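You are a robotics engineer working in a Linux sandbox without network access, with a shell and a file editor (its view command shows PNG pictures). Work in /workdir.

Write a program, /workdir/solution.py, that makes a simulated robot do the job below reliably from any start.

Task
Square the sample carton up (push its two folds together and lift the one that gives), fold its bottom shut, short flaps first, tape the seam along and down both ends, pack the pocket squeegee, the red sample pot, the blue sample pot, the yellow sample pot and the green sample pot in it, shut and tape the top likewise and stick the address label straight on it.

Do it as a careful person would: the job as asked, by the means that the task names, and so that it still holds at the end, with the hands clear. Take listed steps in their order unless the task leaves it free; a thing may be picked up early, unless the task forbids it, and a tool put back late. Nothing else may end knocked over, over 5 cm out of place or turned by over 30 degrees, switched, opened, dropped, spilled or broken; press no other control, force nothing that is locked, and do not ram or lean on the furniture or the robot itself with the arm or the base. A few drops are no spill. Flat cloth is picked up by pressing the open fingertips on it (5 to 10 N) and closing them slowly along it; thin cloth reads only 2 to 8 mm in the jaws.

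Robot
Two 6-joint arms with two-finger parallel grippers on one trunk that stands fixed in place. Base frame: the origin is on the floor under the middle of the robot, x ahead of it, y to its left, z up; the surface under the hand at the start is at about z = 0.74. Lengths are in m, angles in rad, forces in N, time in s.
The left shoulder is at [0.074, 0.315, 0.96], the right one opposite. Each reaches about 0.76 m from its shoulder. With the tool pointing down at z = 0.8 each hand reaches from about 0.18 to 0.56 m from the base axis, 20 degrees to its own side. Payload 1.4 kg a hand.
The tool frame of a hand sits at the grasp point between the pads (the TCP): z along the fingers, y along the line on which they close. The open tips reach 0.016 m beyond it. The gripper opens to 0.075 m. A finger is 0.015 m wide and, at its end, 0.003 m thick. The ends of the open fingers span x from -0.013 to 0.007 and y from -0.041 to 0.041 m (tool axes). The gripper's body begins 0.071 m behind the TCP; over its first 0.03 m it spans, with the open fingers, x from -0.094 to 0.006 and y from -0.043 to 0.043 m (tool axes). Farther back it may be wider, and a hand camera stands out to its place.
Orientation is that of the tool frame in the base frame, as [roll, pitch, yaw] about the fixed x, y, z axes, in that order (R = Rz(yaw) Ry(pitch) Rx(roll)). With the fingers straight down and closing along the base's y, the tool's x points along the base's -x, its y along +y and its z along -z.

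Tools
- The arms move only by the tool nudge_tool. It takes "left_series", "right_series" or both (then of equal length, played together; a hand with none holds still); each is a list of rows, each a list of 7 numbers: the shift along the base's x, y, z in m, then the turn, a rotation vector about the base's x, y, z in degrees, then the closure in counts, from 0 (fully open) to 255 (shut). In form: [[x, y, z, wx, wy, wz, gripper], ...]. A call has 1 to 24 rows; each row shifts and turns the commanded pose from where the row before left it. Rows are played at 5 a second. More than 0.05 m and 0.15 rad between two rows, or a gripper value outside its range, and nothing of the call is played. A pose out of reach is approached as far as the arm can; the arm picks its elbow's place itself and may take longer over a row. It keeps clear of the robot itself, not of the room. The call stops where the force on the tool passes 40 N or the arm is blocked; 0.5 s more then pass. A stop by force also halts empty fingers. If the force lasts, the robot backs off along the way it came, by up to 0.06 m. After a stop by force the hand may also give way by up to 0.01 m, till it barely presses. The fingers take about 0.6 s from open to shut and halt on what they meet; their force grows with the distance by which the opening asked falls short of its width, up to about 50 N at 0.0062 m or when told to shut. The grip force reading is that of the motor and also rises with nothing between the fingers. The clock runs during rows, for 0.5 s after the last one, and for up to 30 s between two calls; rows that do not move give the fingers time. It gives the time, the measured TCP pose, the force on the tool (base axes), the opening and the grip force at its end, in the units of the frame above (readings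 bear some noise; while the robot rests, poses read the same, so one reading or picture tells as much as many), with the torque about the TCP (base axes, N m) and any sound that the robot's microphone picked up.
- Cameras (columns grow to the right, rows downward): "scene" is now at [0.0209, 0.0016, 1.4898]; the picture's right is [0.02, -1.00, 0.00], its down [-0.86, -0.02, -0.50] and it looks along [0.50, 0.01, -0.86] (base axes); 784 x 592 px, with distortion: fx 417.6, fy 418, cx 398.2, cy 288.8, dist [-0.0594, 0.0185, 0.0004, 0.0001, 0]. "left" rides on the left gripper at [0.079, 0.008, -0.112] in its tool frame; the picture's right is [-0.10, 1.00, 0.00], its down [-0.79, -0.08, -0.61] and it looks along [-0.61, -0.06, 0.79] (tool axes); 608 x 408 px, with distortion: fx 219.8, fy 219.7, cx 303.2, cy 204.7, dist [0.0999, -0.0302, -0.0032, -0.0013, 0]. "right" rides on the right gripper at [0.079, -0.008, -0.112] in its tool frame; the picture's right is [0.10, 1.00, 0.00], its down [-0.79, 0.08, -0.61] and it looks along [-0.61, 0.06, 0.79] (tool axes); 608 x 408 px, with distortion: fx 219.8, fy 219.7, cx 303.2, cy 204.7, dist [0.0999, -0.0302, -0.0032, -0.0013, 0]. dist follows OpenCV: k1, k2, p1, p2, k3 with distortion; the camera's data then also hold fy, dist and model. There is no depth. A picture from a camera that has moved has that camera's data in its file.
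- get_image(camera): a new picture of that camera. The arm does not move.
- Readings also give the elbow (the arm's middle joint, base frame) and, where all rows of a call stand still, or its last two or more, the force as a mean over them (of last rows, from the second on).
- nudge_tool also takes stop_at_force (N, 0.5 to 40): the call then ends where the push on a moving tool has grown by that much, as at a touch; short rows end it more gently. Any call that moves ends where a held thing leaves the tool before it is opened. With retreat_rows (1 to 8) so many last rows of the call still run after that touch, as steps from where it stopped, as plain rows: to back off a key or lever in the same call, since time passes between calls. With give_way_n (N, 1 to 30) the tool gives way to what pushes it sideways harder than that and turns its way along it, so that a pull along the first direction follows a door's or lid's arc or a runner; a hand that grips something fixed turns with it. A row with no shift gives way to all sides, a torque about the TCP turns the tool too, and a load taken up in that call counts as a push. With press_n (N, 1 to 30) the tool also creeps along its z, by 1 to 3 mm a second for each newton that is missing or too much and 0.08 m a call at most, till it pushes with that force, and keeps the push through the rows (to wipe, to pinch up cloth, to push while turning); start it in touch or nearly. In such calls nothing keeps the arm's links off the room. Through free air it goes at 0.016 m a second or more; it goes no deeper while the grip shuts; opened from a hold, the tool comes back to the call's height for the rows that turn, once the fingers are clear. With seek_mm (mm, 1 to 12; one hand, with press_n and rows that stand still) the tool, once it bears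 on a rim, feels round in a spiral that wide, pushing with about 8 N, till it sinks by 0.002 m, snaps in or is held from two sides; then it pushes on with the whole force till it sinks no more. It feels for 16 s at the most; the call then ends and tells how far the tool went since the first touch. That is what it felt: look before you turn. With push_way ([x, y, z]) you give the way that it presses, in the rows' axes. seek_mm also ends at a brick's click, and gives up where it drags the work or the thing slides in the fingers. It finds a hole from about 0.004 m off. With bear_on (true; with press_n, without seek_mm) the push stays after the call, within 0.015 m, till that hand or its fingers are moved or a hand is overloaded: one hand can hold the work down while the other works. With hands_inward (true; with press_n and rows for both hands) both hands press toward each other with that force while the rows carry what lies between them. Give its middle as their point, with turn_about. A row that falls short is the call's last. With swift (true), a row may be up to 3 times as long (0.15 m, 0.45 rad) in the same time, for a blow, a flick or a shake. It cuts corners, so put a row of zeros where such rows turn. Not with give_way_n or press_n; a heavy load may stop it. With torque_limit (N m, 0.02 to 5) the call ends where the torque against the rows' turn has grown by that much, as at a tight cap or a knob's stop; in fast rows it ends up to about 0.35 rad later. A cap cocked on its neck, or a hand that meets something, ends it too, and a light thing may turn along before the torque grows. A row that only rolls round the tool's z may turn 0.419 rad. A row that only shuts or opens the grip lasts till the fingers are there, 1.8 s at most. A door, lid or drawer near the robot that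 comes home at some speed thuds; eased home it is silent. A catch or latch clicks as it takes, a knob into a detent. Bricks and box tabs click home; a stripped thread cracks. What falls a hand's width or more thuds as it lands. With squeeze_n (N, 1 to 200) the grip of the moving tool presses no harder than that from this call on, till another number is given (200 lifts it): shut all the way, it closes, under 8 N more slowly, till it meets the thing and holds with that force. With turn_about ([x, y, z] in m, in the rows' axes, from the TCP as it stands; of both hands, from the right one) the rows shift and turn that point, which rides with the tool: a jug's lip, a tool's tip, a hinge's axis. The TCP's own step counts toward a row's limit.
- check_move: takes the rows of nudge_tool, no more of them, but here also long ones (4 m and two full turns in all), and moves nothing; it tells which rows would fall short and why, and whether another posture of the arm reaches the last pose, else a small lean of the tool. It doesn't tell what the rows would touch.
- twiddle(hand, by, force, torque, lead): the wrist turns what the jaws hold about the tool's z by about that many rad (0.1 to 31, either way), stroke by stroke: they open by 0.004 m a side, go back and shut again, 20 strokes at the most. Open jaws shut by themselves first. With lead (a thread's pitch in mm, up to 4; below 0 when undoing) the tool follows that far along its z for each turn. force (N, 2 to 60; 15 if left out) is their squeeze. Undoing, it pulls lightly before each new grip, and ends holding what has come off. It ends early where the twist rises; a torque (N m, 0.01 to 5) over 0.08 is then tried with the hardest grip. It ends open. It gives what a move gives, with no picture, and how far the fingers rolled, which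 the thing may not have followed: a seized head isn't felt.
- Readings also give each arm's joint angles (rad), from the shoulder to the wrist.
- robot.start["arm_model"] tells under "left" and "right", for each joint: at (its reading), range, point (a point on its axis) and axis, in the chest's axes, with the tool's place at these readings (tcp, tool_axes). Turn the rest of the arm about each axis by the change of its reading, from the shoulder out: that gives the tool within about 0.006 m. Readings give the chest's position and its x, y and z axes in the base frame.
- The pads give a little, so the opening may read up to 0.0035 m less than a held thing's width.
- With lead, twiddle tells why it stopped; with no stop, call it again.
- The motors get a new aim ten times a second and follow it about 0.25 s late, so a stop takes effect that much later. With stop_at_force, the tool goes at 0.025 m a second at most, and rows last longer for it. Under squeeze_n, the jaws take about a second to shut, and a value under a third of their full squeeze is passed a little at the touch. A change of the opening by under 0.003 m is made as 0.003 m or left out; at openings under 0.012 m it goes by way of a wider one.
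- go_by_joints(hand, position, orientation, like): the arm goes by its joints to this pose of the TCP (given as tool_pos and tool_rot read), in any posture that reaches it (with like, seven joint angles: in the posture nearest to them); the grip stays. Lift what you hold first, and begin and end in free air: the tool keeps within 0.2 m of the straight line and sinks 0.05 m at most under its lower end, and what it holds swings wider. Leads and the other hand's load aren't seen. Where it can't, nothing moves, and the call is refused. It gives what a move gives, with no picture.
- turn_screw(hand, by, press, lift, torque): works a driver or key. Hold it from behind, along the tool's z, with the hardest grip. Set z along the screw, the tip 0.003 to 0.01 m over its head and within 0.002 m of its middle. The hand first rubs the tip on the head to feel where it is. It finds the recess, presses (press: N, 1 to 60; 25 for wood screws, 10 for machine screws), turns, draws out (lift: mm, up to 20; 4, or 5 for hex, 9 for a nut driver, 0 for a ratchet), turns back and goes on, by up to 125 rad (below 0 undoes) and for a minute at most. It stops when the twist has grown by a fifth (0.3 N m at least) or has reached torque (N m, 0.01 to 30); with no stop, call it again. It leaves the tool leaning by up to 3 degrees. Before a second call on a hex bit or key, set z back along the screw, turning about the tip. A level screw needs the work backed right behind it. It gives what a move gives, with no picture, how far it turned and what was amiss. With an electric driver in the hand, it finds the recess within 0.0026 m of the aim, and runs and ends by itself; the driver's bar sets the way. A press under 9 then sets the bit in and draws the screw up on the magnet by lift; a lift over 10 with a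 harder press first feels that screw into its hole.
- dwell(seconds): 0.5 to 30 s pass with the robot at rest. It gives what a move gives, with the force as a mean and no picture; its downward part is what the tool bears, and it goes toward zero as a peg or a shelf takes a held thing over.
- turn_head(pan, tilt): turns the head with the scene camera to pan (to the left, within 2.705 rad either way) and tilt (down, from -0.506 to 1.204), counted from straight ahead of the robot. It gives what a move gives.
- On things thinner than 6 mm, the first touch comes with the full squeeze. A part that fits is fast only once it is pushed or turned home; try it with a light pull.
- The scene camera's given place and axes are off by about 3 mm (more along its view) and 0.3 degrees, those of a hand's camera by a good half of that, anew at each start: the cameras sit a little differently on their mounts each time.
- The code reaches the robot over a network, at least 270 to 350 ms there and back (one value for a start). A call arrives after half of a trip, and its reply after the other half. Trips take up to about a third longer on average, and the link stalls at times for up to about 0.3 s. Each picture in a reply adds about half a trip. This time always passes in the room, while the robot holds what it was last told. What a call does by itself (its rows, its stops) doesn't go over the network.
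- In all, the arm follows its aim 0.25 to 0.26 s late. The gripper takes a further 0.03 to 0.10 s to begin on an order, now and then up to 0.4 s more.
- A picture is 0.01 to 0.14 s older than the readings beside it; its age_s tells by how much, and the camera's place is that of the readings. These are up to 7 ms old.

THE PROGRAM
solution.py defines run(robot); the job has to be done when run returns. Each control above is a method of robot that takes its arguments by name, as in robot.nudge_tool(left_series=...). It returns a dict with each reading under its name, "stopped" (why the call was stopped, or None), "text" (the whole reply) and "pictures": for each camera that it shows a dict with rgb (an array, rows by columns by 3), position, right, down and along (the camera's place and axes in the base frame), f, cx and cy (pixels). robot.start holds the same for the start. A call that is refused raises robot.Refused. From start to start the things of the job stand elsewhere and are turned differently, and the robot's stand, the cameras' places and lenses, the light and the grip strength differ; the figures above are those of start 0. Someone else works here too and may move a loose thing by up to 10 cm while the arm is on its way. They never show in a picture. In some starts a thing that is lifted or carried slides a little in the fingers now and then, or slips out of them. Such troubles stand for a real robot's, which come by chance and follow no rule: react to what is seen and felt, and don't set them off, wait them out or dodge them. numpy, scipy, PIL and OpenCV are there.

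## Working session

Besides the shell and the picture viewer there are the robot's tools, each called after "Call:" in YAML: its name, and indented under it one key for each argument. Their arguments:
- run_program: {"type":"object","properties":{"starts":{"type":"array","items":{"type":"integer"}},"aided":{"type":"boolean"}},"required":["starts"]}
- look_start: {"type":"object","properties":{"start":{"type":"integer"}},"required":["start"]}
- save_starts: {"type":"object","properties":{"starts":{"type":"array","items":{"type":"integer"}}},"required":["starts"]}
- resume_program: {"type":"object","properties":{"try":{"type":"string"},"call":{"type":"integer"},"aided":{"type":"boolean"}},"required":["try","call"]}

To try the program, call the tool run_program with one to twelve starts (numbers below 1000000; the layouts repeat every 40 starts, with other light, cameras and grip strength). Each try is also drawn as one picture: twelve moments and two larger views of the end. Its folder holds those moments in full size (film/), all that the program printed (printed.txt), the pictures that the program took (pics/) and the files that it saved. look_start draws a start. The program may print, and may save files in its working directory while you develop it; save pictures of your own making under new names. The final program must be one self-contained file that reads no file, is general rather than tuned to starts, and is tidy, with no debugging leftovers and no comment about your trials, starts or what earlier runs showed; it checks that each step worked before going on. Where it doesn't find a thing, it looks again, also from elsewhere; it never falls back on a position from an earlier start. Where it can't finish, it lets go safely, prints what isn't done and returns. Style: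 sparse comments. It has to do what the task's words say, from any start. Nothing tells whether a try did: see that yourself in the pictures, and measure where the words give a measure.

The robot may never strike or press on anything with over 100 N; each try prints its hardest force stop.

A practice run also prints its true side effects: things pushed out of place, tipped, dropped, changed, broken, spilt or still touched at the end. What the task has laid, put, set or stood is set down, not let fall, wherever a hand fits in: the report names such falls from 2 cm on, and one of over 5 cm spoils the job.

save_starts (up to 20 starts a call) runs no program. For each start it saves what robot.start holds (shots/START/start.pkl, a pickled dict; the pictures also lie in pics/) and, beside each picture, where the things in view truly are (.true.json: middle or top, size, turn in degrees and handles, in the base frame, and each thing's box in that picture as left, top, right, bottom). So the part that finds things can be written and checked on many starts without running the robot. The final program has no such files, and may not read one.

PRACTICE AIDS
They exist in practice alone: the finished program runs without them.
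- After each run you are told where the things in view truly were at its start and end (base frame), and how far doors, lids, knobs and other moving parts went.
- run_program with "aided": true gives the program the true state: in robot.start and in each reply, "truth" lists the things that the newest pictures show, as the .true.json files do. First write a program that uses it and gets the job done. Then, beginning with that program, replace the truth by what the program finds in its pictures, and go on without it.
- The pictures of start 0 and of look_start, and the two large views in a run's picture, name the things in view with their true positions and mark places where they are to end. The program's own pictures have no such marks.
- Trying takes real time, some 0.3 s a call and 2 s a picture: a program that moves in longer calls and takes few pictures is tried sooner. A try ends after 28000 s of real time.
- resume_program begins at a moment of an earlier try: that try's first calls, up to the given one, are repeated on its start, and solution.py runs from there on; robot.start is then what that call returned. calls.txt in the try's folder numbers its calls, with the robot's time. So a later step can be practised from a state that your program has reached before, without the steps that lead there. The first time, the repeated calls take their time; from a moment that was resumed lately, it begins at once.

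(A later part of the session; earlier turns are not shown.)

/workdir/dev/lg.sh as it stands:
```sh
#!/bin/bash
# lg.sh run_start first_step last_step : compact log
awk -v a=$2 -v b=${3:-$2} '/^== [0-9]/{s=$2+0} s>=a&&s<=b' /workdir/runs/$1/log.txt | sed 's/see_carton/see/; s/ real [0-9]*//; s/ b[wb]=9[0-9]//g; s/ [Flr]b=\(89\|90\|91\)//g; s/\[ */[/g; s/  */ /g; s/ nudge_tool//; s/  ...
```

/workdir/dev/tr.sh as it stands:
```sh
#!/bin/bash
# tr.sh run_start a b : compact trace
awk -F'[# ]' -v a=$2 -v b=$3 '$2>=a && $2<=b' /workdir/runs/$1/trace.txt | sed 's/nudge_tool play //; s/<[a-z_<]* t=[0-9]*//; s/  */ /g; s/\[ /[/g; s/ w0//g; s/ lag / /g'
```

Call:
run_program:
  starts: [139,179,135,124,136,157,121,122,125,120]
  aided: true

```text
start 139: the program ran to its end; ended at 2213 s after 992 calls; force stops 0; side effects: none; picture: runs/099_start139/film.png
truly, at the start (base frame, m): sample carton middle [0.347, -0.058, 0.742], turned -110.0 degrees; pocket squeegee middle [0.364, 0.306, 0.755], turned 166.0 degrees; sample carton inside top [0.305, -0.043, 0.818], turned -110.0 degrees; red sample pot middle [0.382, 0.218, 0.765], turned 151.0 degrees; blue sample pot middle [0.3, 0.243, 0.765], turned 160.0 degrees; yellow sample pot middle [0.358, 0.137, 0.765], turned 169.0 degrees; green sample pot middle [0.276, 0.161, 0.765], turned 178.0 degrees; address label middle [0.484, -0.4, 0.815], turned -90.0 degrees; sample carton front bottom flap middle [0.263, -0.028, 0.742], turned to 0.0 degrees (shut 90.0, open 0.0); sample carton back bottom flap middle [0.212, -0.169, 0.751], turned to 0.0 degrees (shut 90.0, open 0.0); goods tray middle [0.341, 0.231, 0.746], turned 163.0 degrees; sample carton left bottom flap middle [0.277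, -0.001, 0.748], turned to 0.0 degrees (shut 90.0, open 0.0); sample carton back wall middle [0.296, -0.199, 0.751], turned to 178.0 degrees (shut 90.0, open 0.0); sample carton left wall middle [0.357, -0.03, 0.748], turned to 2.0 degrees (shut 90.0, open 0.0); sample carton left top flap middle [0.437, -0.058, 0.748], turned to 0.0 degrees (shut 90.0, open 0.0); sample carton front top flap middle [0.43, -0.088, 0.742], turned to 0.0 degrees (shut 90.0, open 0.0)
truly, at the end (base frame, m): sample carton middle [0.492, -0.061, 0.792], turned -91.0 degrees; green sample pot middle [0.39, -0.132, 0.768], turned 151.0 degrees; address label middle [0.389, -0.058, 0.845], turned 0.0 degrees; red tape gun middle [0.362, -0.547, 0.769], turned 14.0 degrees; label feeder middle [0.51, -0.4, 0.777], turned -90.0 degrees; goods tray middle [0.341, 0.231, 0.746], turned 163.0 degrees; sample carton right wall middle [0.413, -0.168, 0.792], turned to 87.9 degrees (shut 90.0, open 0.0); sample carton right top flap middle [0.412, -0.13, 0.839], turned to 89.9 degrees (shut 90.0, open 0.0)
truly, parts that move: sample carton front bottom flap turns from 90 (shut) to 0 (open) degrees: 0 at the start, -0.7 to 90.4 on the way, 90 at the end; sample carton back bottom flap turns from 90 (shut) to 0 (open) degrees: 0 at the start, 0 to 90.4 on the way, 90.2 at the end; sample carton left bottom flap turns from 90 (shut) to 0 (open) degrees: 0 at the start, 0 to 150.9 on the way, 89.7 at the end; sample carton back wall turns from 90 (shut) to 0 (open) degrees: 178 at the start, 45 to 178 on the way, 92.1 at the end; sample carton left wall turns from 90 (shut) to 0 (open) degrees: 2 at the start, 2 to 135 on the way, 87.9 at the end; sample carton left top flap turns from 90 (shut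) to 0 (open) degrees: 0 at the start, -44.7 to 150.6 on the way, 91.4 at the end; sample carton front top flap turns from 90 (shut) to 0 (open) degrees: 0 at the start, -13.9 to 90.4 on the way, 90.2 at the end; sample carton back top flap turns from 90 (shut) to 0 (open) degrees: 0 at the start, -21.5 to 90.3 on the way, 90.2 at the end

start 179: the program ran to its end; ended at 2101 s after 928 calls; force stops 0; side effects: none; picture: runs/099_start179/film.png
truly, at the start (base frame, m): sample carton middle [0.347, -0.058, 0.742], turned -110.0 degrees; pocket squeegee middle [0.364, 0.306, 0.755], turned 166.0 degrees; sample carton inside top [0.305, -0.043, 0.818], turned -110.0 degrees; red sample pot middle [0.382, 0.218, 0.765], turned 151.0 degrees; blue sample pot middle [0.3, 0.243, 0.765], turned 160.0 degrees; yellow sample pot middle [0.358, 0.137, 0.765], turned 169.0 degrees; green sample pot middle [0.276, 0.161, 0.765], turned 178.0 degrees; address label middle [0.484, -0.4, 0.815], turned -90.0 degrees; goods tray middle [0.341, 0.231, 0.746], turned 163.0 degrees; sample carton left wall middle [0.357, -0.03, 0.748], turned to 2.0 degrees (shut 90.0, open 0.0); sample carton left bottom flap middle [0.277, -0.001, 0.748], turned to 0.0 degrees (shut 90.0, open 0.0); sample carton front bottom flap middle [0.263, -0.028, 0.742], turned to 0.0 degrees (shut 90.0, open 0.0); sample carton back wall middle [0.296, -0.199, 0.751], turned to 178.0 degrees (shut 90.0, open 0.0); sample carton left top flap middle [0.437, -0.058, 0.748], turned to 0.0 degrees (shut 90.0, open 0.0); sample carton front top flap middle [0.43, -0.088, 0.742], turned to 0.0 degrees (shut 90.0, open 0.0); sample carton back bottom flap middle [0.212, -0.169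, 0.751], turned to 0.0 degrees (shut 90.0, open 0.0)
truly, at the end (base frame, m): sample carton middle [0.487, -0.062, 0.792], turned -89.0 degrees; green sample pot middle [0.386, -0.139, 0.768], turned 153.0 degrees; address label middle [0.381, -0.059, 0.845], turned 1.0 degrees; red tape gun middle [0.367, -0.545, 0.769], turned 14.0 degrees; label feeder middle [0.51, -0.4, 0.777], turned -90.0 degrees; goods tray middle [0.341, 0.231, 0.746], turned 163.0 degrees; sample carton right wall middle [0.412, -0.171, 0.792], turned to 89.6 degrees (shut 90.0, open 0.0); sample carton right top flap middle [0.412, -0.133, 0.839], turned to 89.9 degrees (shut 90.0, open 0.0)
truly, parts that move: sample carton left wall turns from 90 (shut) to 0 (open) degrees: 2 at the start, 2 to 135 on the way, 89.6 at the end; sample carton left bottom flap turns from 90 (shut) to 0 (open) degrees: 0 at the start, 0 to 151.2 on the way, 89.8 at the end; sample carton front bottom flap turns from 90 (shut) to 0 (open) degrees: 0 at the start, -0.4 to 90.5 on the way, 90 at the end; sample carton back wall turns from 90 (shut) to 0 (open) degrees: 178 at the start, 45 to 178 on the way, 90.4 at the end; sample carton left top flap turns from 90 (shut) to 0 (open) degrees: 0 at the start, -47.2 to 152.3 on the way, 92.5 at the end; sample carton front top flap turns from 90 (shut) to 0 (open) degrees: 0 at the start, -13.6 to 90.4 on the way, 90.2 at the end; sample carton back bottom flap turns from 90 (shut) to 0 (open) degrees: 0 at the start, 0 to 90.4 on the way, 90 at the end; sample carton back top flap turns from 90 (shut) to 0 (open) degrees: 0 at the start, -21.8 to 90.4 on the way, 90.2 at the end

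start 135: the program ran to its end; ended at 2366 s after 1069 calls; force stops 0; side effects: none; picture: runs/099_start135/film.png
truly, at the start (base frame, m): sample carton middle [0.43, -0.096, 0.742], turned -76.0 degrees; pocket squeegee middle [0.379, 0.1, 0.755], turned 17.0 degrees; sample carton inside top [0.387, -0.107, 0.818], turned -76.0 degrees; red sample pot middle [0.319, 0.166, 0.765], turned 2.0 degrees; blue sample pot middle [0.402, 0.187, 0.765], turned 11.0 degrees; yellow sample pot middle [0.298, 0.249, 0.765], turned 20.0 degrees; green sample pot middle [0.382, 0.269, 0.765], turned 29.0 degrees; address label middle [0.498, -0.423, 0.815], turned -93.0 degrees; goods tray middle [0.36, 0.177, 0.746], turned 14.0 degrees; sample carton left bottom flap middle [0.341, -0.087, 0.748], turned to 0.0 degrees (shut 90.0, open 0.0); sample carton front bottom flap middle [0.344, -0.117, 0.742], turned to 0.0 degrees (shut 90.0, open 0.0); sample carton left wall middle [0.423, -0.067, 0.748], turned to 2.0 degrees (shut 90.0, open 0.0); sample carton back bottom flap middle [0.38, -0.263, 0.751], turned to 0.0 degrees (shut 90.0, open 0.0); sample carton back wall middle [0.466, -0.242, 0.751], turned to 178.0 degrees (shut 90.0, open 0.0); sample carton left top flap middle [0.506, -0.047, 0.748], turned to 0.0 degrees (shut 90.0, open 0.0); sample carton front top flap middle [0.517, -0.075, 0.742], turned to 0.0 degrees (shut 90.0, open 0.0)
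truly, at the end (base frame, m): sample carton middle [0.488, -0.088, 0.792], turned -92.0 degrees; sample carton inside top [0.411, -0.085, 0.748], turned -92.0 degrees; green sample pot middle [0.384, -0.158, 0.768], turned -58.0 degrees; address label middle [0.385, -0.086, 0.845], turned -2.0 degrees; red tape gun middle [0.407, -0.63, 0.769], turned 20.0 degrees; label feeder middle [0.524, -0.424, 0.777], turned -93.0 degrees; sample carton right wall middle [0.406, -0.195, 0.792], turned to 87.9 degrees (shut 90.0, open 0.0); sample carton right top flap middle [0.407, -0.156, 0.839], turned to 89.9 degrees (shut 90.0, open 0.0); goods tray middle [0.36, 0.177, 0.746], turned 14.0 degrees
truly, parts that move: sample carton left bottom flap turns from 90 (shut) to 0 (open) degrees: 0 at the start, 0 to 149.4 on the way, 89.7 at the end; sample carton front bottom flap turns from 90 (shut) to 0 (open) degrees: 0 at the start, -0.2 to 90.4 on the way, 90 at the end; sample carton left wall turns from 90 (shut) to 0 (open) degrees: 2 at the start, 2 to 135 on the way, 87.9 at the end; sample carton back bottom flap turns from 90 (shut) to 0 (open) degrees: 0 at the start, 0 to 90.5 on the way, 90 at the end; sample carton back wall turns from 90 (shut) to 0 (open) degrees: 178 at the start, 45 to 178 on the way, 92.1 at the end; sample carton left top flap turns from 90 (shut) to 0 (open) degrees: 0 at the start, -45.6 to 150 on the way, 90.9 at the end; sample carton front top flap turns from 90 (shut) to 0 (open) degrees: 0 at the start, -15 to 90.3 on the way, 90.2 at the end; sample carton back top flap turns from 90 (shut) to 0 (open) degrees: 0 at the start, -22.7 to 90.3 on the way, 90.2 at the end

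start 124: the program ran to its end; ended at 2176 s after 975 calls; force stops 0; side effects: none; picture: runs/099_start124/film.png
truly, at the start (base frame, m): sample carton middle [0.406, -0.065, 0.742], turned -123.0 degrees; pocket squeegee middle [0.517, 0.255, 0.755], turned 124.0 degrees; sample carton inside top [0.369, -0.041, 0.818], turned -123.0 degrees; red sample pot middle [0.471, 0.178, 0.765], turned 109.0 degrees; blue sample pot middle [0.427, 0.252, 0.765], turned 118.0 degrees; yellow sample pot middle [0.397, 0.135, 0.765], turned 127.0 degrees; green sample pot middle [0.354, 0.209, 0.765], turned 136.0 degrees; address label middle [0.534, -0.45, 0.815], turned -90.0 degrees; sample carton back bottom flap middle [0.25, -0.142, 0.751], turned to 0.0 degrees (shut 90.0, open 0.0); sample carton back wall middle [0.325, -0.191, 0.751], turned to 178.0 degrees (shut 90.0, open 0.0); sample carton front bottom flap middle [0.332, -0.017, 0.742], turned to 0.0 degrees (shut 90.0, open 0.0); sample carton left bottom flap middle [0.352, 0.006, 0.748], turned to 0.0 degrees (shut 90.0, open 0.0); sample carton left wall middle [0.423, -0.04, 0.748], turned to 2.0 degrees (shut 90.0, open 0.0); sample carton back top flap middle [0.399, -0.239, 0.751], turned to 0.0 degrees (shut 90.0, open 0.0); sample carton front top flap middle [0.481, -0.114, 0.742], turned to 0.0 degrees (shut 90.0, open 0.0); sample carton left top flap middle [0.494, -0.086, 0.748], turned to 0.0 degrees (shut 90.0, open 0.0)
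truly, at the end (base frame, m): sample carton middle [0.488, -0.06, 0.792], turned -88.0 degrees; green sample pot middle [0.388, -0.136, 0.768], turned 48.0 degrees; address label middle [0.383, -0.063, 0.845], turned 1.0 degrees; red tape gun middle [0.393, -0.621, 0.769], turned 12.0 degrees; label feeder middle [0.56, -0.45, 0.777], turned -90.0 degrees; goods tray middle [0.449, 0.215, 0.746], turned 121.0 degrees; sample carton right wall middle [0.413, -0.169, 0.792], turned to 90.2 degrees (shut 90.0, open 0.0); sample carton right top flap middle [0.413, -0.131, 0.839], turned to 89.9 degrees (shut 90.0, open 0.0)
truly, parts that move: sample carton back bottom flap turns from 90 (shut) to 0 (open) degrees: 0 at the start, -1.5 to 90.4 on the way, 90.2 at the end; sample carton back wall turns from 90 (shut) to 0 (open) degrees: 178 at the start, 45 to 178 on the way, 89.8 at the end; sample carton front bottom flap turns from 90 (shut) to 0 (open) degrees: 0 at the start, -1.5 to 90.4 on the way, 90 at the end; sample carton left bottom flap turns from 90 (shut) to 0 (open) degrees: 0 at the start, 0 to 150.7 on the way, 89.7 at the end; sample carton left wall turns from 90 (shut) to 0 (open) degrees: 2 at the start, 2 to 135 on the way, 90.2 at the end; sample carton back top flap turns from 90 (shut) to 0 (open) degrees: 0 at the start, -23 to 90.4 on the way, 90.2 at the end; sample carton front top flap turns from 90 (shut) to 0 (open) degrees: 0 at the start, -16.2 to 90.4 on the way, 90.2 at the end; sample carton left top flap turns from 90 (shut) to 0 (open) degrees: 0 at the start, -44.5 to 150.7 on the way, 91.5 at the end

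start 136: the program ran to its end; ended at 2013 s after 905 calls; force stops 0; side effects: none; picture: runs/099_start136/film.png
truly, at the start (base frame, m): sample carton middle [0.407, -0.031, 0.742], turned -85.0 degrees; pocket squeegee middle [0.456, 0.258, 0.755], turned 105.0 degrees; sample carton inside top [0.363, -0.034, 0.818], turned -85.0 degrees; red sample pot middle [0.387, 0.2, 0.765], turned 90.0 degrees; blue sample pot middle [0.37, 0.284, 0.765], turned 99.0 degrees; yellow sample pot middle [0.304, 0.183, 0.765], turned 108.0 degrees; green sample pot middle [0.287, 0.267, 0.765], turned 117.0 degrees; address label middle [0.483, -0.394, 0.815], turned -91.0 degrees; sample carton back bottom flap middle [0.331, -0.187, 0.751], turned to 0.0 degrees (shut 90.0, open 0.0); sample carton front bottom flap middle [0.319, -0.038, 0.742], turned to 0.0 degrees (shut 90.0, open 0.0); sample carton left bottom flap middle [0.32, -0.007, 0.748], turned to 0.0 degrees (shut 90.0, open 0.0); sample carton back wall middle [0.419, -0.18, 0.751], turned to 178.0 degrees (shut 90.0, open 0.0); sample carton left wall middle [0.405, -0.001, 0.748], turned to 2.0 degrees (shut 90.0, open 0.0); sample carton back top flap middle [0.508, -0.173, 0.751], turned to 0.0 degrees (shut 90.0, open 0.0); sample carton front top flap middle [0.496, -0.024, 0.742], turned to 0.0 degrees (shut 90.0, open 0.0); sample carton left top flap middle [0.49, 0.006, 0.748], turned to 0.0 degrees (shut 90.0, open 0.0)
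truly, at the end (base frame, m): sample carton middle [0.49, -0.062, 0.792], turned -92.0 degrees; green sample pot middle [0.387, -0.129, 0.768], turned 88.0 degrees; address label middle [0.385, -0.059, 0.845], turned -2.0 degrees; red tape gun middle [0.417, -0.561, 0.769], turned 15.0 degrees; label feeder middle [0.509, -0.394, 0.777], turned -91.0 degrees; goods tray middle [0.379, 0.242, 0.746], turned 102.0 degrees; sample carton right top flap middle [0.41, -0.131, 0.839], turned to 89.9 degrees (shut 90.0, open 0.0)
truly, parts that move: sample carton back bottom flap turns from 90 (shut) to 0 (open) degrees: 0 at the start, 0 to 90.4 on the way, 90 at the end; sample carton front bottom flap turns from 90 (shut) to 0 (open) degrees: 0 at the start, -0.6 to 90.4 on the way, 90 at the end; sample carton left bottom flap turns from 90 (shut) to 0 (open) degrees: 0 at the start, 0 to 150.9 on the way, 89.7 at the end; sample carton back wall turns from 90 (shut) to 0 (open) degrees: 178 at the start, 45 to 178 on the way, 91.6 at the end; sample carton left wall turns from 90 (shut) to 0 (open) degrees: 2 at the start, 2 to 135 on the way, 88.4 at the end; sample carton back top flap turns from 90 (shut) to 0 (open) degrees: 0 at the start, -22.6 to 90.4 on the way, 90.2 at the end; sample carton front top flap turns from 90 (shut) to 0 (open) degrees: 0 at the start, -14.2 to 90.4 on the way, 90.2 at the end; sample carton left top flap turns from 90 (shut) to 0 (open) degrees: 0 at the start, -50.1 to 150.7 on the way, 91.5 at the end

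start 157: the program ran to its end; ended at 2028 s after 910 calls; force stops 0; side effects: none; picture: runs/099_start157/film.png
truly, at the start (base frame, m): sample carton middle [0.428, -0.084, 0.742], turned -134.0 degrees; pocket squeegee middle [0.574, 0.19, 0.755], turned 91.0 degrees; sample carton inside top [0.396, -0.054, 0.818], turned -134.0 degrees; red sample pot middle [0.494, 0.15, 0.765], turned 76.0 degrees; blue sample pot middle [0.497, 0.236, 0.765], turned 85.0 degrees; yellow sample pot middle [0.409, 0.153, 0.765], turned 94.0 degrees; green sample pot middle [0.412, 0.239, 0.765], turned 103.0 degrees; address label middle [0.479, -0.485, 0.815], turned -90.0 degrees; sample carton right top flap middle [0.365, -0.273, 0.744], turned to -0.0 degrees (shut 90.0, open 0.0); label feeder middle [0.505, -0.485, 0.777], turned -90.0 degrees; sample carton back top flap middle [0.388, -0.254, 0.751], turned to 0.0 degrees (shut 90.0, open 0.0); sample carton right wall middle [0.303, -0.215, 0.744], turned to 2.0 degrees (shut 90.0, open 0.0); red tape gun middle [0.399, -0.671, 0.769], turned 8.0 degrees; sample carton back wall middle [0.324, -0.193, 0.751], turned to 178.0 degrees (shut 90.0, open 0.0); sample carton right bottom flap middle [0.242, -0.156, 0.744], turned to -0.0 degrees (shut 90.0, open 0.0); sample carton back bottom flap middle [0.26, -0.131, 0.751], turned to 0.0 degrees (shut 90.0, open 0.0)
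truly, at the end (base frame, m): sample carton middle [0.487, -0.06, 0.792], turned -91.0 degrees; green sample pot middle [0.386, -0.13, 0.768], turned 14.0 degrees; address label middle [0.382, -0.058, 0.845], turned -2.0 degrees; red tape gun middle [0.4, -0.67, 0.769], turned 10.0 degrees; label feeder middle [0.505, -0.485, 0.777], turned -90.0 degrees; sample carton right wall middle [0.408, -0.168, 0.792], turned to 87.7 degrees (shut 90.0, open 0.0); sample carton right top flap middle [0.407, -0.13, 0.839], turned to 89.9 degrees (shut 90.0, open 0.0)
truly, parts that move: sample carton right top flap turns from 90 (shut) to 0 (open) degrees: -0 at the start, -46.6 to 129.5 on the way, 89.9 at the end; sample carton back top flap turns from 90 (shut) to 0 (open) degrees: 0 at the start, -22 to 90.4 on the way, 90.2 at the end; sample carton right wall turns from 90 (shut) to 0 (open) degrees: 2 at the start, 2 to 135 on the way, 87.7 at the end; sample carton back wall turns from 90 (shut) to 0 (open) degrees: 178 at the start, 45 to 178 on the way, 92.3 at the end; sample carton right bottom flap turns from 90 (shut) to 0 (open) degrees: -0 at the start, -0 to 150.8 on the way, 89.7 at the end; sample carton back bottom flap turns from 90 (shut) to 0 (open) degrees: 0 at the start, -2 to 90.4 on the way, 90.2 at the end; sample carton front bottom flap turns from 90 (shut) to 0 (open) degrees: 0 at the start, -2 to 90.4 on the way, 90 at the end; sample carton left bottom flap turns from 90 (shut) to 0 (open) degrees: 0 at the start, 0 to 151.1 on the way, 89.7 at the end

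start 121: the program ran to its end; ended at 1972 s after 929 calls; force stops 0; side effects: none; picture: runs/099_start121/film.png
truly, at the start (base frame, m): sample carton middle [0.386, 0.077, 0.742], turned -105.0 degrees; pocket squeegee middle [0.378, 0.477, 0.755], turned -144.0 degrees; sample carton inside top [0.343, 0.089, 0.818], turned -105.0 degrees; red sample pot middle [0.457, 0.433, 0.765], turned -159.0 degrees; blue sample pot middle [0.385, 0.387, 0.765], turned -150.0 degrees; yellow sample pot middle [0.503, 0.362, 0.765], turned -141.0 degrees; green sample pot middle [0.431, 0.315, 0.765], turned -132.0 degrees; address label middle [0.534, -0.3, 0.815], turned -90.0 degrees; sample carton back bottom flap middle [0.262, -0.045, 0.751], turned to 0.0 degrees (shut 90.0, open 0.0); sample carton front bottom flap middle [0.3, 0.1, 0.742], turned to 0.0 degrees (shut 90.0, open 0.0); sample carton back wall middle [0.348, -0.068, 0.751], turned to 178.0 degrees (shut 90.0, open 0.0); sample carton left bottom flap middle [0.311, 0.128, 0.748], turned to 0.0 degrees (shut 90.0, open 0.0); sample carton left wall middle [0.394, 0.106, 0.748], turned to 2.0 degrees (shut 90.0, open 0.0); goods tray middle [0.421, 0.41, 0.746], turned -147.0 degrees; sample carton back top flap middle [0.434, -0.09, 0.751], turned to 0.0 degrees (shut 90.0, open 0.0); sample carton front top flap middle [0.472, 0.055, 0.742], turned to 0.0 degrees (shut 90.0, open 0.0)
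truly, at the end (base frame, m): sample carton inside top [0.421, 0.231, 0.758], turned -31.0 degrees; green sample pot middle [0.478, 0.171, 0.772], turned -177.0 degrees; address label middle [0.389, -0.566, 0.764], turned -23.0 degrees; red tape gun middle [0.407, -0.465, 0.769], turned 23.0 degrees; sample carton left wall middle [0.332, 0.283, 0.81], turned to 89.7 degrees (shut 90.0, open 0.0); sample carton left top flap middle [0.367, 0.26, 0.854], turned to 90.0 degrees (shut 90.0, open 0.0); goods tray middle [0.421, 0.41, 0.746], turned -147.0 degrees; sample carton front top flap middle [0.445, 0.258, 0.854], turned to 90.2 degrees (shut 90.0, open 0.0); sample carton back top flap middle [0.405, 0.192, 0.851], turned to 90.2 degrees (shut 90.0, open 0.0); sample carton right top flap middle [0.484, 0.189, 0.844], turned to 89.9 degrees (shut 90.0, open 0.0); sample carton back wall middle [0.383, 0.162, 0.8], turned to 90.3 degrees (shut 90.0, open 0.0); label feeder middle [0.56, -0.3, 0.777], turned -90.0 degrees
truly, parts that move: sample carton back bottom flap turns from 90 (shut) to 0 (open) degrees: 0 at the start, -1.5 to 90.4 on the way, 90 at the end; sample carton front bottom flap turns from 90 (shut) to 0 (open) degrees: 0 at the start, -1.5 to 90.4 on the way, 90 at the end; sample carton back wall turns from 90 (shut) to 0 (open) degrees: 178 at the start, 45 to 178 on the way, 90.3 at the end; sample carton left bottom flap turns from 90 (shut) to 0 (open) degrees: 0 at the start, 0 to 150.3 on the way, 89.7 at the end; sample carton left wall turns from 90 (shut) to 0 (open) degrees: 2 at the start, 2 to 135 on the way, 89.7 at the end; sample carton back top flap turns from 90 (shut) to 0 (open) degrees: 0 at the start, -23.2 to 90.4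 on the way, 90.2 at the end; sample carton front top flap turns from 90 (shut) to 0 (open) degrees: 0 at the start, -14.1 to 90.4 on the way, 90.2 at the end; sample carton left top flap turns from 90 (shut) to 0 (open) degrees: 0 at the start, -48.3 to 150.3 on the way, 90 at the end

start 122: the program ran to its end; ended at 1934 s after 882 calls; force stops 0; side effects: none; picture: runs/099_start122/film.png
truly, at the start (base frame, m): sample carton middle [0.342, 0.01, 0.742], turned -101.0 degrees; pocket squeegee middle [0.425, 0.354, 0.755], turned 111.0 degrees; sample carton inside top [0.298, 0.018, 0.818], turned -101.0 degrees; red sample pot middle [0.362, 0.289, 0.765], turned 96.0 degrees; blue sample pot middle [0.336, 0.371, 0.765], turned 105.0 degrees; yellow sample pot middle [0.281, 0.263, 0.765], turned 114.0 degrees; green sample pot middle [0.255, 0.345, 0.765], turned 123.0 degrees; address label middle [0.446, -0.339, 0.815], turned -94.0 degrees; sample carton left bottom flap middle [0.265, 0.056, 0.748], turned to 0.0 degrees (shut 90.0, open 0.0); sample carton front bottom flap middle [0.255, 0.027, 0.742], turned to 0.0 degrees (shut 90.0, open 0.0); goods tray middle [0.349, 0.33, 0.746], turned 108.0 degrees; sample carton left wall middle [0.348, 0.039, 0.748], turned to 2.0 degrees (shut 90.0, open 0.0); sample carton back bottom flap middle [0.226, -0.12, 0.751], turned to 0.0 degrees (shut 90.0, open 0.0); sample carton back wall middle [0.313, -0.137, 0.751], turned to 178.0 degrees (shut 90.0, open 0.0); sample carton left top flap middle [0.431, 0.023, 0.748], turned to 0.0 degrees (shut 90.0, open 0.0); sample carton front top flap middle [0.429, -0.008, 0.742], turned to 0.0 degrees (shut 90.0, open 0.0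)
truly, at the end (base frame, m): sample carton middle [0.487, -0.065, 0.792], turned -96.0 degrees; green sample pot middle [0.379, -0.128, 0.768], turned -56.0 degrees; address label middle [0.377, -0.055, 0.845], turned -5.0 degrees; red tape gun middle [0.378, -0.504, 0.769], turned 15.0 degrees; goods tray middle [0.349, 0.33, 0.746], turned 108.0 degrees; label feeder middle [0.472, -0.341, 0.777], turned -94.0 degrees; sample carton right wall middle [0.399, -0.167, 0.792], turned to 87.4 degrees (shut 90.0, open 0.0); sample carton right top flap middle [0.402, -0.129, 0.839], turned to 89.9 degrees (shut 90.0, open 0.0)
truly, parts that move: sample carton left bottom flap turns from 90 (shut) to 0 (open) degrees: 0 at the start, 0 to 150.5 on the way, 89.7 at the end; sample carton front bottom flap turns from 90 (shut) to 0 (open) degrees: 0 at the start, -1.4 to 90.4 on the way, 90 at the end; sample carton left wall turns from 90 (shut) to 0 (open) degrees: 2 at the start, 2 to 135 on the way, 87.4 at the end; sample carton back bottom flap turns from 90 (shut) to 0 (open) degrees: 0 at the start, 0 to 90.4 on the way, 90.2 at the end; sample carton back wall turns from 90 (shut) to 0 (open) degrees: 178 at the start, 45 to 178 on the way, 92.6 at the end; sample carton left top flap turns from 90 (shut) to 0 (open) degrees: 0 at the start, -50.7 to 150.8 on the way, 91.5 at the end; sample carton front top flap turns from 90 (shut) to 0 (open) degrees: 0 at the start, -14.1 to 90.3 on the way, 90.2 at the end; sample carton back top flap turns from 90 (shut) to 0 (open) degrees: 0 at the start, -21.7 to 90.3 on the way, 90.2 at the end

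start 125: the program ran to its end; ended at 1961 s after 912 calls; force stops 0; side effects: none; picture: runs/099_start125/film.png
truly, at the start (base frame, m): sample carton middle [0.49, 0.011, 0.742], turned -81.0 degrees; pocket squeegee middle [0.65, 0.386, 0.755], turned 128.0 degrees; sample carton inside top [0.446, 0.004, 0.818], turned -81.0 degrees; red sample pot middle [0.609, 0.306, 0.765], turned 113.0 degrees; blue sample pot middle [0.561, 0.376, 0.765], turned 122.0 degrees; yellow sample pot middle [0.539, 0.257, 0.765], turned 131.0 degrees; green sample pot middle [0.491, 0.328, 0.765], turned 140.0 degrees; address label middle [0.602, -0.335, 0.815], turned -89.0 degrees; sample carton left bottom flap middle [0.402, 0.027, 0.748], turned to 0.0 degrees (shut 90.0, open 0.0); sample carton front bottom flap middle [0.402, -0.003, 0.742], turned to 0.0 degrees (shut 90.0, open 0.0); sample carton back bottom flap middle [0.425, -0.151, 0.751], turned to 0.0 degrees (shut 90.0, open 0.0); sample carton left wall middle [0.485, 0.04, 0.748], turned to 2.0 degrees (shut 90.0, open 0.0); sample carton back wall middle [0.513, -0.138, 0.751], turned to 178.0 degrees (shut 90.0, open 0.0); sample carton left top flap middle [0.569, 0.053, 0.748], turned to 0.0 degrees (shut 90.0, open 0.0); sample carton front top flap middle [0.578, 0.024, 0.742], turned to 0.0 degrees (shut 90.0, open 0.0); sample carton back top flap middle [0.601, -0.124, 0.751], turned to 0.0 degrees (shut 90.0, open 0.0)
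truly, at the end (base frame, m): sample carton middle [0.482, -0.058, 0.792], turned -93.0 degrees; green sample pot middle [0.378, -0.125, 0.768], turned 32.0 degrees; address label middle [0.381, -0.053, 0.845], turned -3.0 degrees; red tape gun middle [0.509, -0.525, 0.769], turned 29.0 degrees; sample carton right wall middle [0.4, -0.163, 0.792], turned to 88.6 degrees (shut 90.0, open 0.0); goods tray middle [0.587, 0.343, 0.746], turned 125.0 degrees; sample carton right top flap middle [0.401, -0.125, 0.839], turned to 89.9 degrees (shut 90.0, open 0.0)
truly, parts that move: sample carton left bottom flap turns from 90 (shut) to 0 (open) degrees: 0 at the start, 0 to 149.5 on the way, 89.7 at the end; sample carton front bottom flap turns from 90 (shut) to 0 (open) degrees: 0 at the start, 0 to 90.4 on the way, 90 at the end; sample carton back bottom flap turns from 90 (shut) to 0 (open) degrees: 0 at the start, 0 to 90.4 on the way, 90.2 at the end; sample carton left wall turns from 90 (shut) to 0 (open) degrees: 2 at the start, 2 to 135 on the way, 88.6 at the end; sample carton back wall turns from 90 (shut) to 0 (open) degrees: 178 at the start, 45 to 178 on the way, 91.4 at the end; sample carton left top flap turns from 90 (shut) to 0 (open) degrees: 0 at the start, -51.2 to 150.1 on the way, 91.1 at the end; sample carton front top flap turns from 90 (shut) to 0 (open) degrees: 0 at the start, -13.3 to 90.4 on the way, 90.2 at the end; sample carton back top flap turns from 90 (shut) to 0 (open) degrees: 0 at the start, -23.1 to 90.4 on the way, 90.3 at the end

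start 120: the program ran to its end; ended at 1925 s after 873 calls; force stops 0; side effects: none; picture: runs/099_start120/film.png
truly, at the start (base frame, m): sample carton middle [0.377, -0.039, 0.742], turned -111.0 degrees; pocket squeegee middle [0.518, 0.368, 0.755], turned 152.0 degrees; sample carton inside top [0.336, -0.023, 0.818], turned -111.0 degrees; red sample pot middle [0.514, 0.278, 0.765], turned 137.0 degrees; blue sample pot middle [0.44, 0.322, 0.765], turned 146.0 degrees; yellow sample pot middle [0.471, 0.205, 0.765], turned 155.0 degrees; green sample pot middle [0.397, 0.249, 0.765], turned 164.0 degrees; address label middle [0.484, -0.4, 0.815], turned -90.0 degrees; red tape gun middle [0.342, -0.54, 0.769], turned -2.0 degrees; label feeder middle [0.51, -0.4, 0.777], turned -90.0 degrees; sample carton right top flap middle [0.393, -0.237, 0.744], turned to -0.0 degrees (shut 90.0, open 0.0); sample carton right wall middle [0.313, -0.207, 0.744], turned to 2.0 degrees (shut 90.0, open 0.0); sample carton back top flap middle [0.407, -0.21, 0.751], turned to 0.0 degrees (shut 90.0, open 0.0); sample carton back wall middle [0.324, -0.179, 0.751], turned to 178.0 degrees (shut 90.0, open 0.0); sample carton right bottom flap middle [0.234, -0.177, 0.744], turned to -0.0 degrees (shut 90.0, open 0.0); sample carton back bottom flap middle [0.241, -0.147, 0.751], turned to 0.0 degrees (shut 90.0, open 0.0)
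truly, at the end (base frame, m): sample carton middle [0.488, -0.062, 0.792], turned -94.0 degrees; green sample pot middle [0.38, -0.129, 0.768], turned 72.0 degrees; address label middle [0.383, -0.056, 0.845], turned -4.0 degrees; red tape gun middle [0.35, -0.545, 0.769], turned 3.0 degrees; label feeder middle [0.511, -0.4, 0.777], turned -90.0 degrees; goods tray middle [0.478, 0.3, 0.746], turned 149.0 degrees; sample carton right wall middle [0.404, -0.163, 0.792], turned to 90.7 degrees (shut 90.0, open 0.0); sample carton right top flap middle [0.407, -0.125, 0.839], turned to 90.0 degrees (shut 90.0, open 0.0)
truly, parts that move: sample carton right top flap turns from 90 (shut) to 0 (open) degrees: -0 at the start, -48.2 to 129.2 on the way, 90 at the end; sample carton right wall turns from 90 (shut) to 0 (open) degrees: 2 at the start, 2 to 135 on the way, 90.7 at the end; sample carton back top flap turns from 90 (shut) to 0 (open) degrees: 0 at the start, -22.8 to 90.4 on the way, 90.3 at the end; sample carton back wall turns from 90 (shut) to 0 (open) degrees: 178 at the start, 45 to 178 on the way, 89.3 at the end; sample carton right bottom flap turns from 90 (shut) to 0 (open) degrees: -0 at the start, -0 to 151.9 on the way, 89.7 at the end; sample carton back bottom flap turns from 90 (shut) to 0 (open) degrees: 0 at the start, 0 to 90.4 on the way, 90.3 at the end; sample carton left wall turns from 90 (shut) to 0 (open) degrees: 2 at the start, 2 to 135 on the way, 90.7 at the end; sample carton front bottom flap turns from 90 (shut) to 0 (open) degrees: 0 at the start, -0.1 to 90.5 on the way, 90 at the end
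```

```bash
cd /workdir/dev; for d in ../runs/099*; do echo "-- $(basename $d)"; grep -h '\*\*' $d/log.txt | cut -c1-160; done; W=170 ./lg.sh 099_start121 15 17 | head -50
```

```text
-- 099_start120
-- 099_start121
  ** #812 TROUBLE a hand came down on something descend<begin<take<carry<arrange<label<attempt
  ** #840 TROUBLE the label did not come along label<attempt
  ** #884 TROUBLE the label did not come along label<attempt
  ** #926 TROUBLE the label did not come along label<attempt
-- 099_start122
-- 099_start124
-- 099_start125
-- 099_start135
  ** #909 TROUBLE the tape does not stick start_tape<tape<attempt
-- 099_start136
-- 099_start139
-- 099_start157
-- 099_start179
== 15 tape the top call 710 t=1589
 arranged [401 -90 -54.8] need 1 stand 46 clamp 6
 search gun [406 -463 25.9] err [2 2 1.9]
 #720 hover gun [404 -465 24.6] err [-0 0 0.6] 1.07
 #724 see [401 -90 -54.9 90.1 58 88 54 88] 0.90 | T [399 -90 792] -145.1 bt=53 Ft=53 rt=87
 #727 still_there 0.77
 #737 see [400 -90 -55.0 90.1 90 88 90 88] 1.12 | T bt=90 Ft=90 lt=91 lw=90 rt=90
 #745 ['heard: snap, rip']
 #783 ['heard: snap, rip']
 #786 ['heard: snap']
 #801 ['heard: thud']
 #803 see [502 19 -77.8 90.1 90 88 90 88] 0.53 NOT FOUND | T bt=90 Ft=90 lt=90 lw=90 rt=90
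 #805 see [523 26 -82.4 90.1 90 88 90 88] 0.56 NOT FOUND | T bt=90 Ft=90 lt=90 lw=90 rt=90
 #807 see [501 15 -76.7 90.1 90 88 90 88] 0.55 NOT FOUND | T [422 228 802] -120.9 bt=90 Ft=90 lt=90 lw=90 rt=90
 taped 0.7
 taped 0.9
== 16 stick the label on call 807 t=1762
 ** #812 TROUBLE a hand came down on something descend<begin<take<carry<arrange<label<attempt
 #818 see [592 93 -40.6 90.1 90 90 90 90] 0.66 | T bt=90 Ft=90 lt=90 lw=90 rt=90
 arranged [592 93 -40.6] need -469 stand -80 clamp -141
 search feeder [535 -299 -90.1] err [1 1 -0.1]
 paper 1.00
 !! #834 begin<label<attempt right margin -4.29 at 27/28 j4
 !! #837 descend<begin<label right margin -4.36 at 1/2 j4
 !! #838 descend<begin<label right margin -4.36 at 0/1 j4
 !! #839 descend<begin<label right margin -4.36 at 0/1 j4
 #840 look bt=90 Ft=90 lt=90 lw=90 rt=90
 paper 0.02
 ** #840 TROUBLE the label did not come along label<attempt
 !! #841 let_go<attempt right margin 0.00 at 0/1 j4
 !! #842 rise<let_go<attempt right margin -0.04 at 0/3 j4
 #844 see [592 94 -40.7 90.1 90 90 90 90] 0.66 | T bt=90 Ft=90 lt=90 lw=90 rt=90
 arranged [592 94 -40.7] need -469 stand -79 clamp -140
 search feeder [555 -297 -84.8] err [295 202 -39.8]
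 paper 0.89
 !! #878 begin<label<attempt right margin -4.29 at 26/27 j4
 #880 still_there 0.79
 !! #881 descend<begin<label right margin -4.36 at 1/2 j4
 !! #882 descend<begin<label right margin -4.36 at 0/1 j4
 !! #883 descend<begin<label right margin -4.36 at 0/1 j4
 #884 look [423 228 802] -121.2 bt=90 Ft=90 lt=90 lw=90 rt=90
 paper 0.15
 ** #884 TROUBLE the label did not come along label<attempt
 !! #885 let_go<attempt right margin 0.03 at 0/1 j4
 !! #886 rise<let_go<attempt right margin 0.00 at 1/3 j4
 #888 see [592 93 -40.9 90.1 90 90 90 90] 0.67 | T [423 228 802] -121.2 bt=90 Ft=90 lt=90 lw=90 rt=90
 arranged [592 93 -40.9] need -468 stand -80 clamp -138
 search feeder [554 -298 -85.5] err [165 268 -62.5]
 paper 0.87
 !! #920 begin<label<attempt right margin -4.29 at 26/27 j4
```

View /workdir/runs/099_start121/film.png

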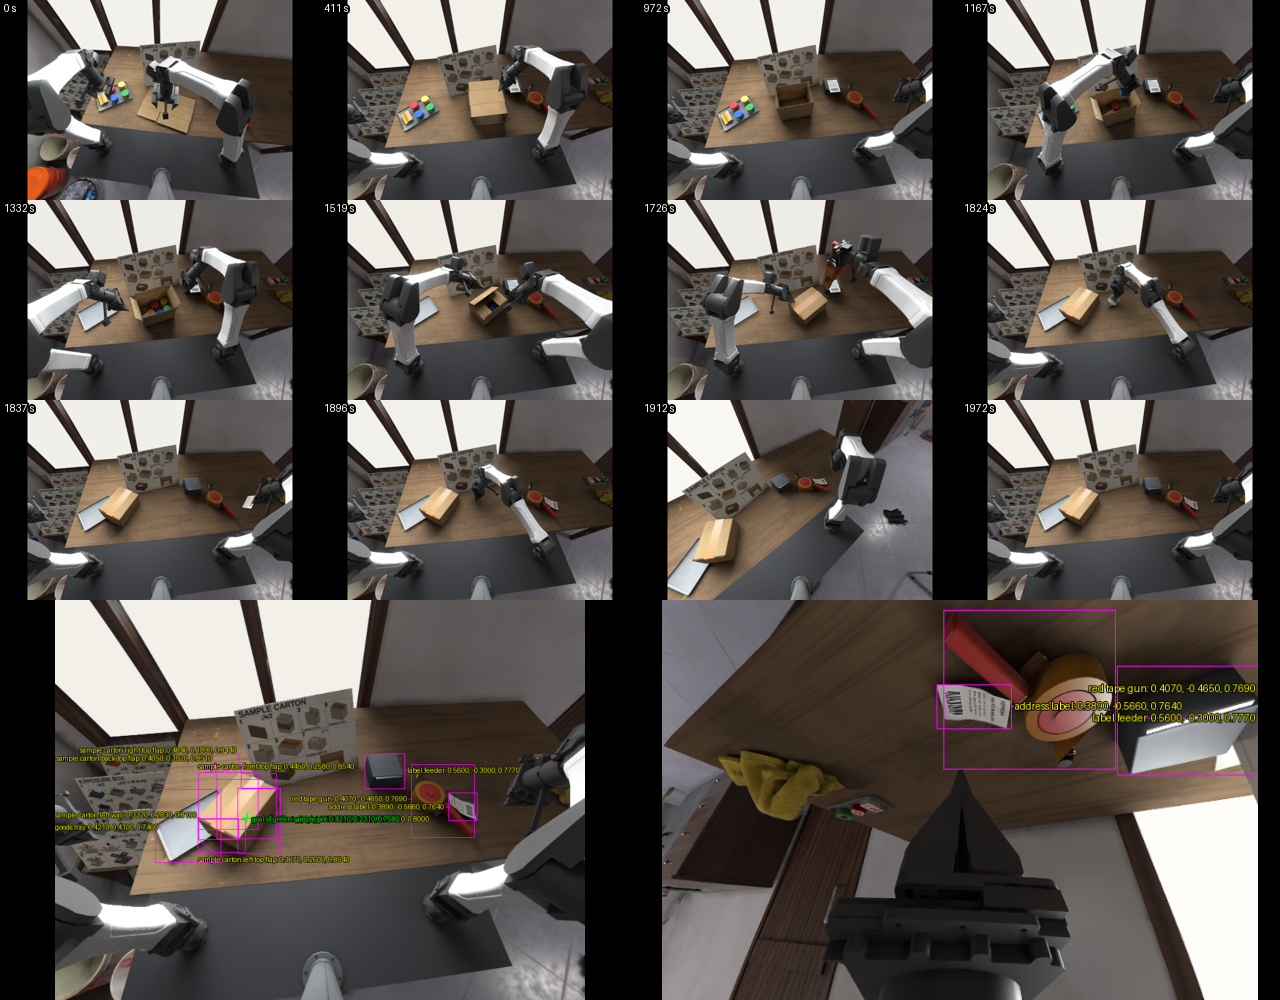

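```bash
cd /workdir/dev; ./tr.sh 099_start121 756 802 | cut -c1-140; grep -n "def on_corner" -A7 poses.py; grep -n "def on_seam" -A7 poses.py; ls ../runs/099_start121/film | tr '\n' ' '
```

```text
#756 roll_tape | l [370 -46 856] [0 1 -1] 0d F [0 -1 16] w36 | r [419 -107 1055] [0 -1 2] 0d F [3 0 5] w22 RIP
#757 roll_tape | l [370 -46 856] [-1 1 -1] 0d F [0 -1 16] w36 | r [409 -91 1055] [1 -1 2] 0d F [2 1 6] w22 RIP
#758 lay_tape | l [359 -31 887] [1 -1 0] 0d F [4 -5 0] w36 | r [409 -91 1055] [1 -1 2] 0d F [2 -1 5] w22 
#759 lay_tape | l [358 -31 885] [0 -1 -2] 0d F [1 0 -2] | r [409 -91 1055] [1 -1 2] 0d F [2 0 5] w22 
#760 lay_tape | l [409 12 871] [1 0 4] 1d F [-1 0 1] | r [409 -91 1055] [1 -1 2] 0d F [2 -1 5] w22 
#761 lay_tape | l [407 12 869] [-1 0 2] 0d F [-2 0 2] | r [409 -91 1055] [1 -1 2] 0d F [2 -1 5] w22 
#762 lay_tape | l [406 12 864] [-1 0 -3] 0d F [-2 0 1] | r [409 -91 1055] [1 -1 2] 0d F [2 -1 5] w22 
#763 lay_tape | l [406 13 855] [-2 1 0] 1d F [-4 2 6] | r [409 -91 1055] [1 -1 2] 0d F [2 -1 6] w22 
#764 lay_tape | l [405 13 854] [-2 0 -1] 1d F [-4 1 9] | r [409 -91 1055] [1 -1 2] 0d F [1 -1 6] w22 
#765 lay_tape | l [406 14 852] [-2 1 -3] 1d F [0 0 15] | r [409 -91 1055] [1 -1 2] 0d F [1 -1 4] w22 
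#766 roll_tape | l [405 13 852] [-2 1 -3] 1d F [1 0 15] | r [403 -83 1055] [-1 1 2] 0d F [3 0 4] w22 
#767 roll_tape | l [405 13 852] [-2 1 -3] 1d F [1 -1 13] | r [387 -62 1055] [-1 0 2] 0d F [-1 -3 5] w22 RIP
#768 roll_tape | l [405 13 852] [-2 1 -3] 1d F [1 0 14] | r [373 -40 1053] [0 -1 2] 0d F [0 -2 5] w22 
#769 roll_tape | l [405 13 852] [-2 1 -3] 1d F [1 -1 14] | r [354 -15 1051] [-1 0 2] 0d F [0 -2 6] w22 RIP
#770 roll_tape | l [405 13 852] [-2 1 -3] 1d F [2 0 15] | r [338 9 1048] [1 0 2] 1d F [1 -5 3] w22 RIP
#771 roll_tape | l [405 13 852] [-2 1 -3] 1d F [2 0 15] | r [322 34 1045] [1 0 2] 0d F [0 -1 4] w22 RIP
#772 roll_tape | l [405 13 852] [-2 1 -3] 1d F [1 -1 14] | r [307 54 1042] [-1 1 2] 0d F [1 -1 5] w22 RIP
#773 glide | l [405 13 852] [-2 1 -3] 1d F [0 1 14] | r [285 87 1040] [-1 2 0] 0d F [0 -2 -4] w22 
#774 glide | l [405 13 852] [-2 1 -3] 1d F [1 1 15] | r [286 87 1040] [0 2 0] 0d F [0 2 -4] w22 
#775 glide | l [405 13 852] [-2 1 -3] 1d F [1 0 15] | r [285 85 1039] [0 1 -1] 0d F [2 6 -4] w22 
#776 glide | l [405 13 852] [-2 1 -3] 1d F [1 1 15] | r [266 115 995] [0 3 1] 1d F [0 -5 -4] w22 
#777 glide | l [405 13 852] [-2 1 -3] 1d F [2 1 14] | r [267 115 996] [1 2 3] 0d F [0 1 -4] w22 
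#778 glide | l [405 13 852] [-2 1 -3] 1d F [2 -1 15] | r [266 113 995] [0 1 1] 0d F [0 1 -3] w22 
#779 roll_tape | l [405 13 852] [-2 1 -3] 1d F [1 -1 14] | r [269 108 992] [1 -1 1] 1d F [-1 1 -6] w22 
#780 roll_tape | l [405 13 852] [-2 1 -3] 1d F [2 0 14] | r [269 108 989] [2 -4 1] 0d F [-2 0 -5] w22 RIP
#781 roll_tape | l [405 13 852] [-2 1 -3] 1d F [1 0 13] | r [269 108 979] [2 -4 1] 0d F [-2 2 -2] w22 RIP
#782 roll_tape | l [405 13 852] [-2 1 -3] 1d F [1 0 14] | r [268 108 967] [2 -4 1] 0d F [-2 3 -4] w22 RIP
#783 roll_tape | l [405 13 852] [-2 1 -3] 1d F [1 0 13] | r [268 109 953] [1 -3 0] 1d F [-2 3 -3] w22 RIP
#784 roll_tape | l [405 13 852] [-2 1 -3] 1d F [1 0 13] | r [268 109 943] [1 -3 -1] 1d F [-2 4 -3] w22 
#785 roll_tape | l [405 13 852] [-2 1 -3] 1d F [1 1 14] | r [276 98 949] [2 -2 -5] 1d F [-2 6 -4] w22 RIP
#786 roll_tape | l [405 13 852] [-2 1 -3] 1d F [1 0 13] | r [283 87 964] [0 -1 2] 1d F [-3 8 -2] w22 
#787 lay_tape | l [405 13 852] [-2 1 -3] 1d F [0 0 14] | r [316 45 1101] [0 3 0] 0d F [0 1 -5] w22 
#788 lay_tape | l [405 13 852] [-2 1 -3] 1d F [0 0 13] | r [488 -206 1113] [-1 1 0] 1d F [-5 1 -7] w22 
#789 tape | l [405 12 856] [0 -1 4] 1d F [4 1 0] | r [488 -206 1113] [-1 1 0] 1d F [-2 0 -6] w22 
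#790 rise | l [404 17 909] [-1 4 -13] 2d F [2 0 -5] | r [488 -206 1113] [-1 1 0] 1d F [-1 0 -5] w22 
#791 return_gun | l [404 16 909] [-1 3 -13] 2d F [0 1 -2] | r [444 -404 987] [84 96 102] 92d F [-1 0 -4] w22 
#792 return_gun | l [404 17 909] [-1 4 -13] 2d F [0 -1 -4] | r [360 -498 888] [0 2 3] 1d F [2 -3 -4] w22 
#793 return_gun | l [404 17 909] [-1 4 -13] 2d F [0 -1 -4] | r [359 -498 805] [-2 2 3] 1d F [1 -1 -3] w22 
#794 lay_gun | l [405 17 908] [-1 4 -14] 2d F [0 0 -4] | r [358 -498 778] [-3 2 3] 1d F [-1 2 -2] w22 
#795 lay_gun | l [404 17 909] [-1 4 -13] 2d F [0 0 -3] | r [359 -500 773] [-1 0 -2] 0d F [1 0 -1] w22 
#796 lay_gun | l [404 17 908] [-1 4 -14] 2d F [0 -1 -4] | r [361 -500 774] [1 0 -1] 0d F [-1 1 -4] w22 
#797 lay_gun | l [405 17 908] [-1 4 -14] 2d F [0 0 -3] | r [363 -502 765] [3 -1 2] 1d F [0 0 -3] w22 
#798 lay_gun | l [405 17 908] [-1 4 -14] 2d F [0 0 -4] | r [361 -503 764] [1 -3 1] 1d F [-2 2 0] w22 
#799 lay_gun | l [405 17 908] [-1 4 -14] 2d F [1 -1 -4] | r [362 -503 764] [2 -3 1] 1d F [1 0 1] w60 
#800 rise | l [405 17 908] [-1 4 -14] 2d F [0 0 -3] | r [359 -496 853] [-1 4 0] 1d F [1 -2 -2] w60 
#801 park 
#802 park 
182:def on_corner(top, force=0.0, height=0.0):
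183-    c, u, w = top
184-    return touch(c - 0.07 * u + 0.054 * w + height * Z, leaning(rot(Z, 144) @ u, 61, rot(Z, 193) @ u), -force * Z, vec(0.004, 0, 0.016))
185-
186-
187-def rolling(top, along, height, lean, force=(0, 0, 0)):
188-    """The gun nose down with its roller there, to lay tape from the right end to the left."""
189-    c, u, w = top
176:def on_seam(top, force=0.0, height=0.0):
177-    """The open left hand with a finger on each long flap."""
178-    c, u, _ = top
179-    return touch(c - 0.04 * u + height * Z, leaning(-u, 45, -u), -force * Z, PAD_EDGE)
180-
181-
182-def on_corner(top, force=0.0, height=0.0):
183-    c, u, w = top
00_0s.png 01_411s.png 02_972s.png 03_1167s.png 04_1332s.png 05_1519s.png 06_1726s.png 07_1824s.png 08_1837s.png 09_1896s.png 10_1912s.png 11_1972s.png 
```

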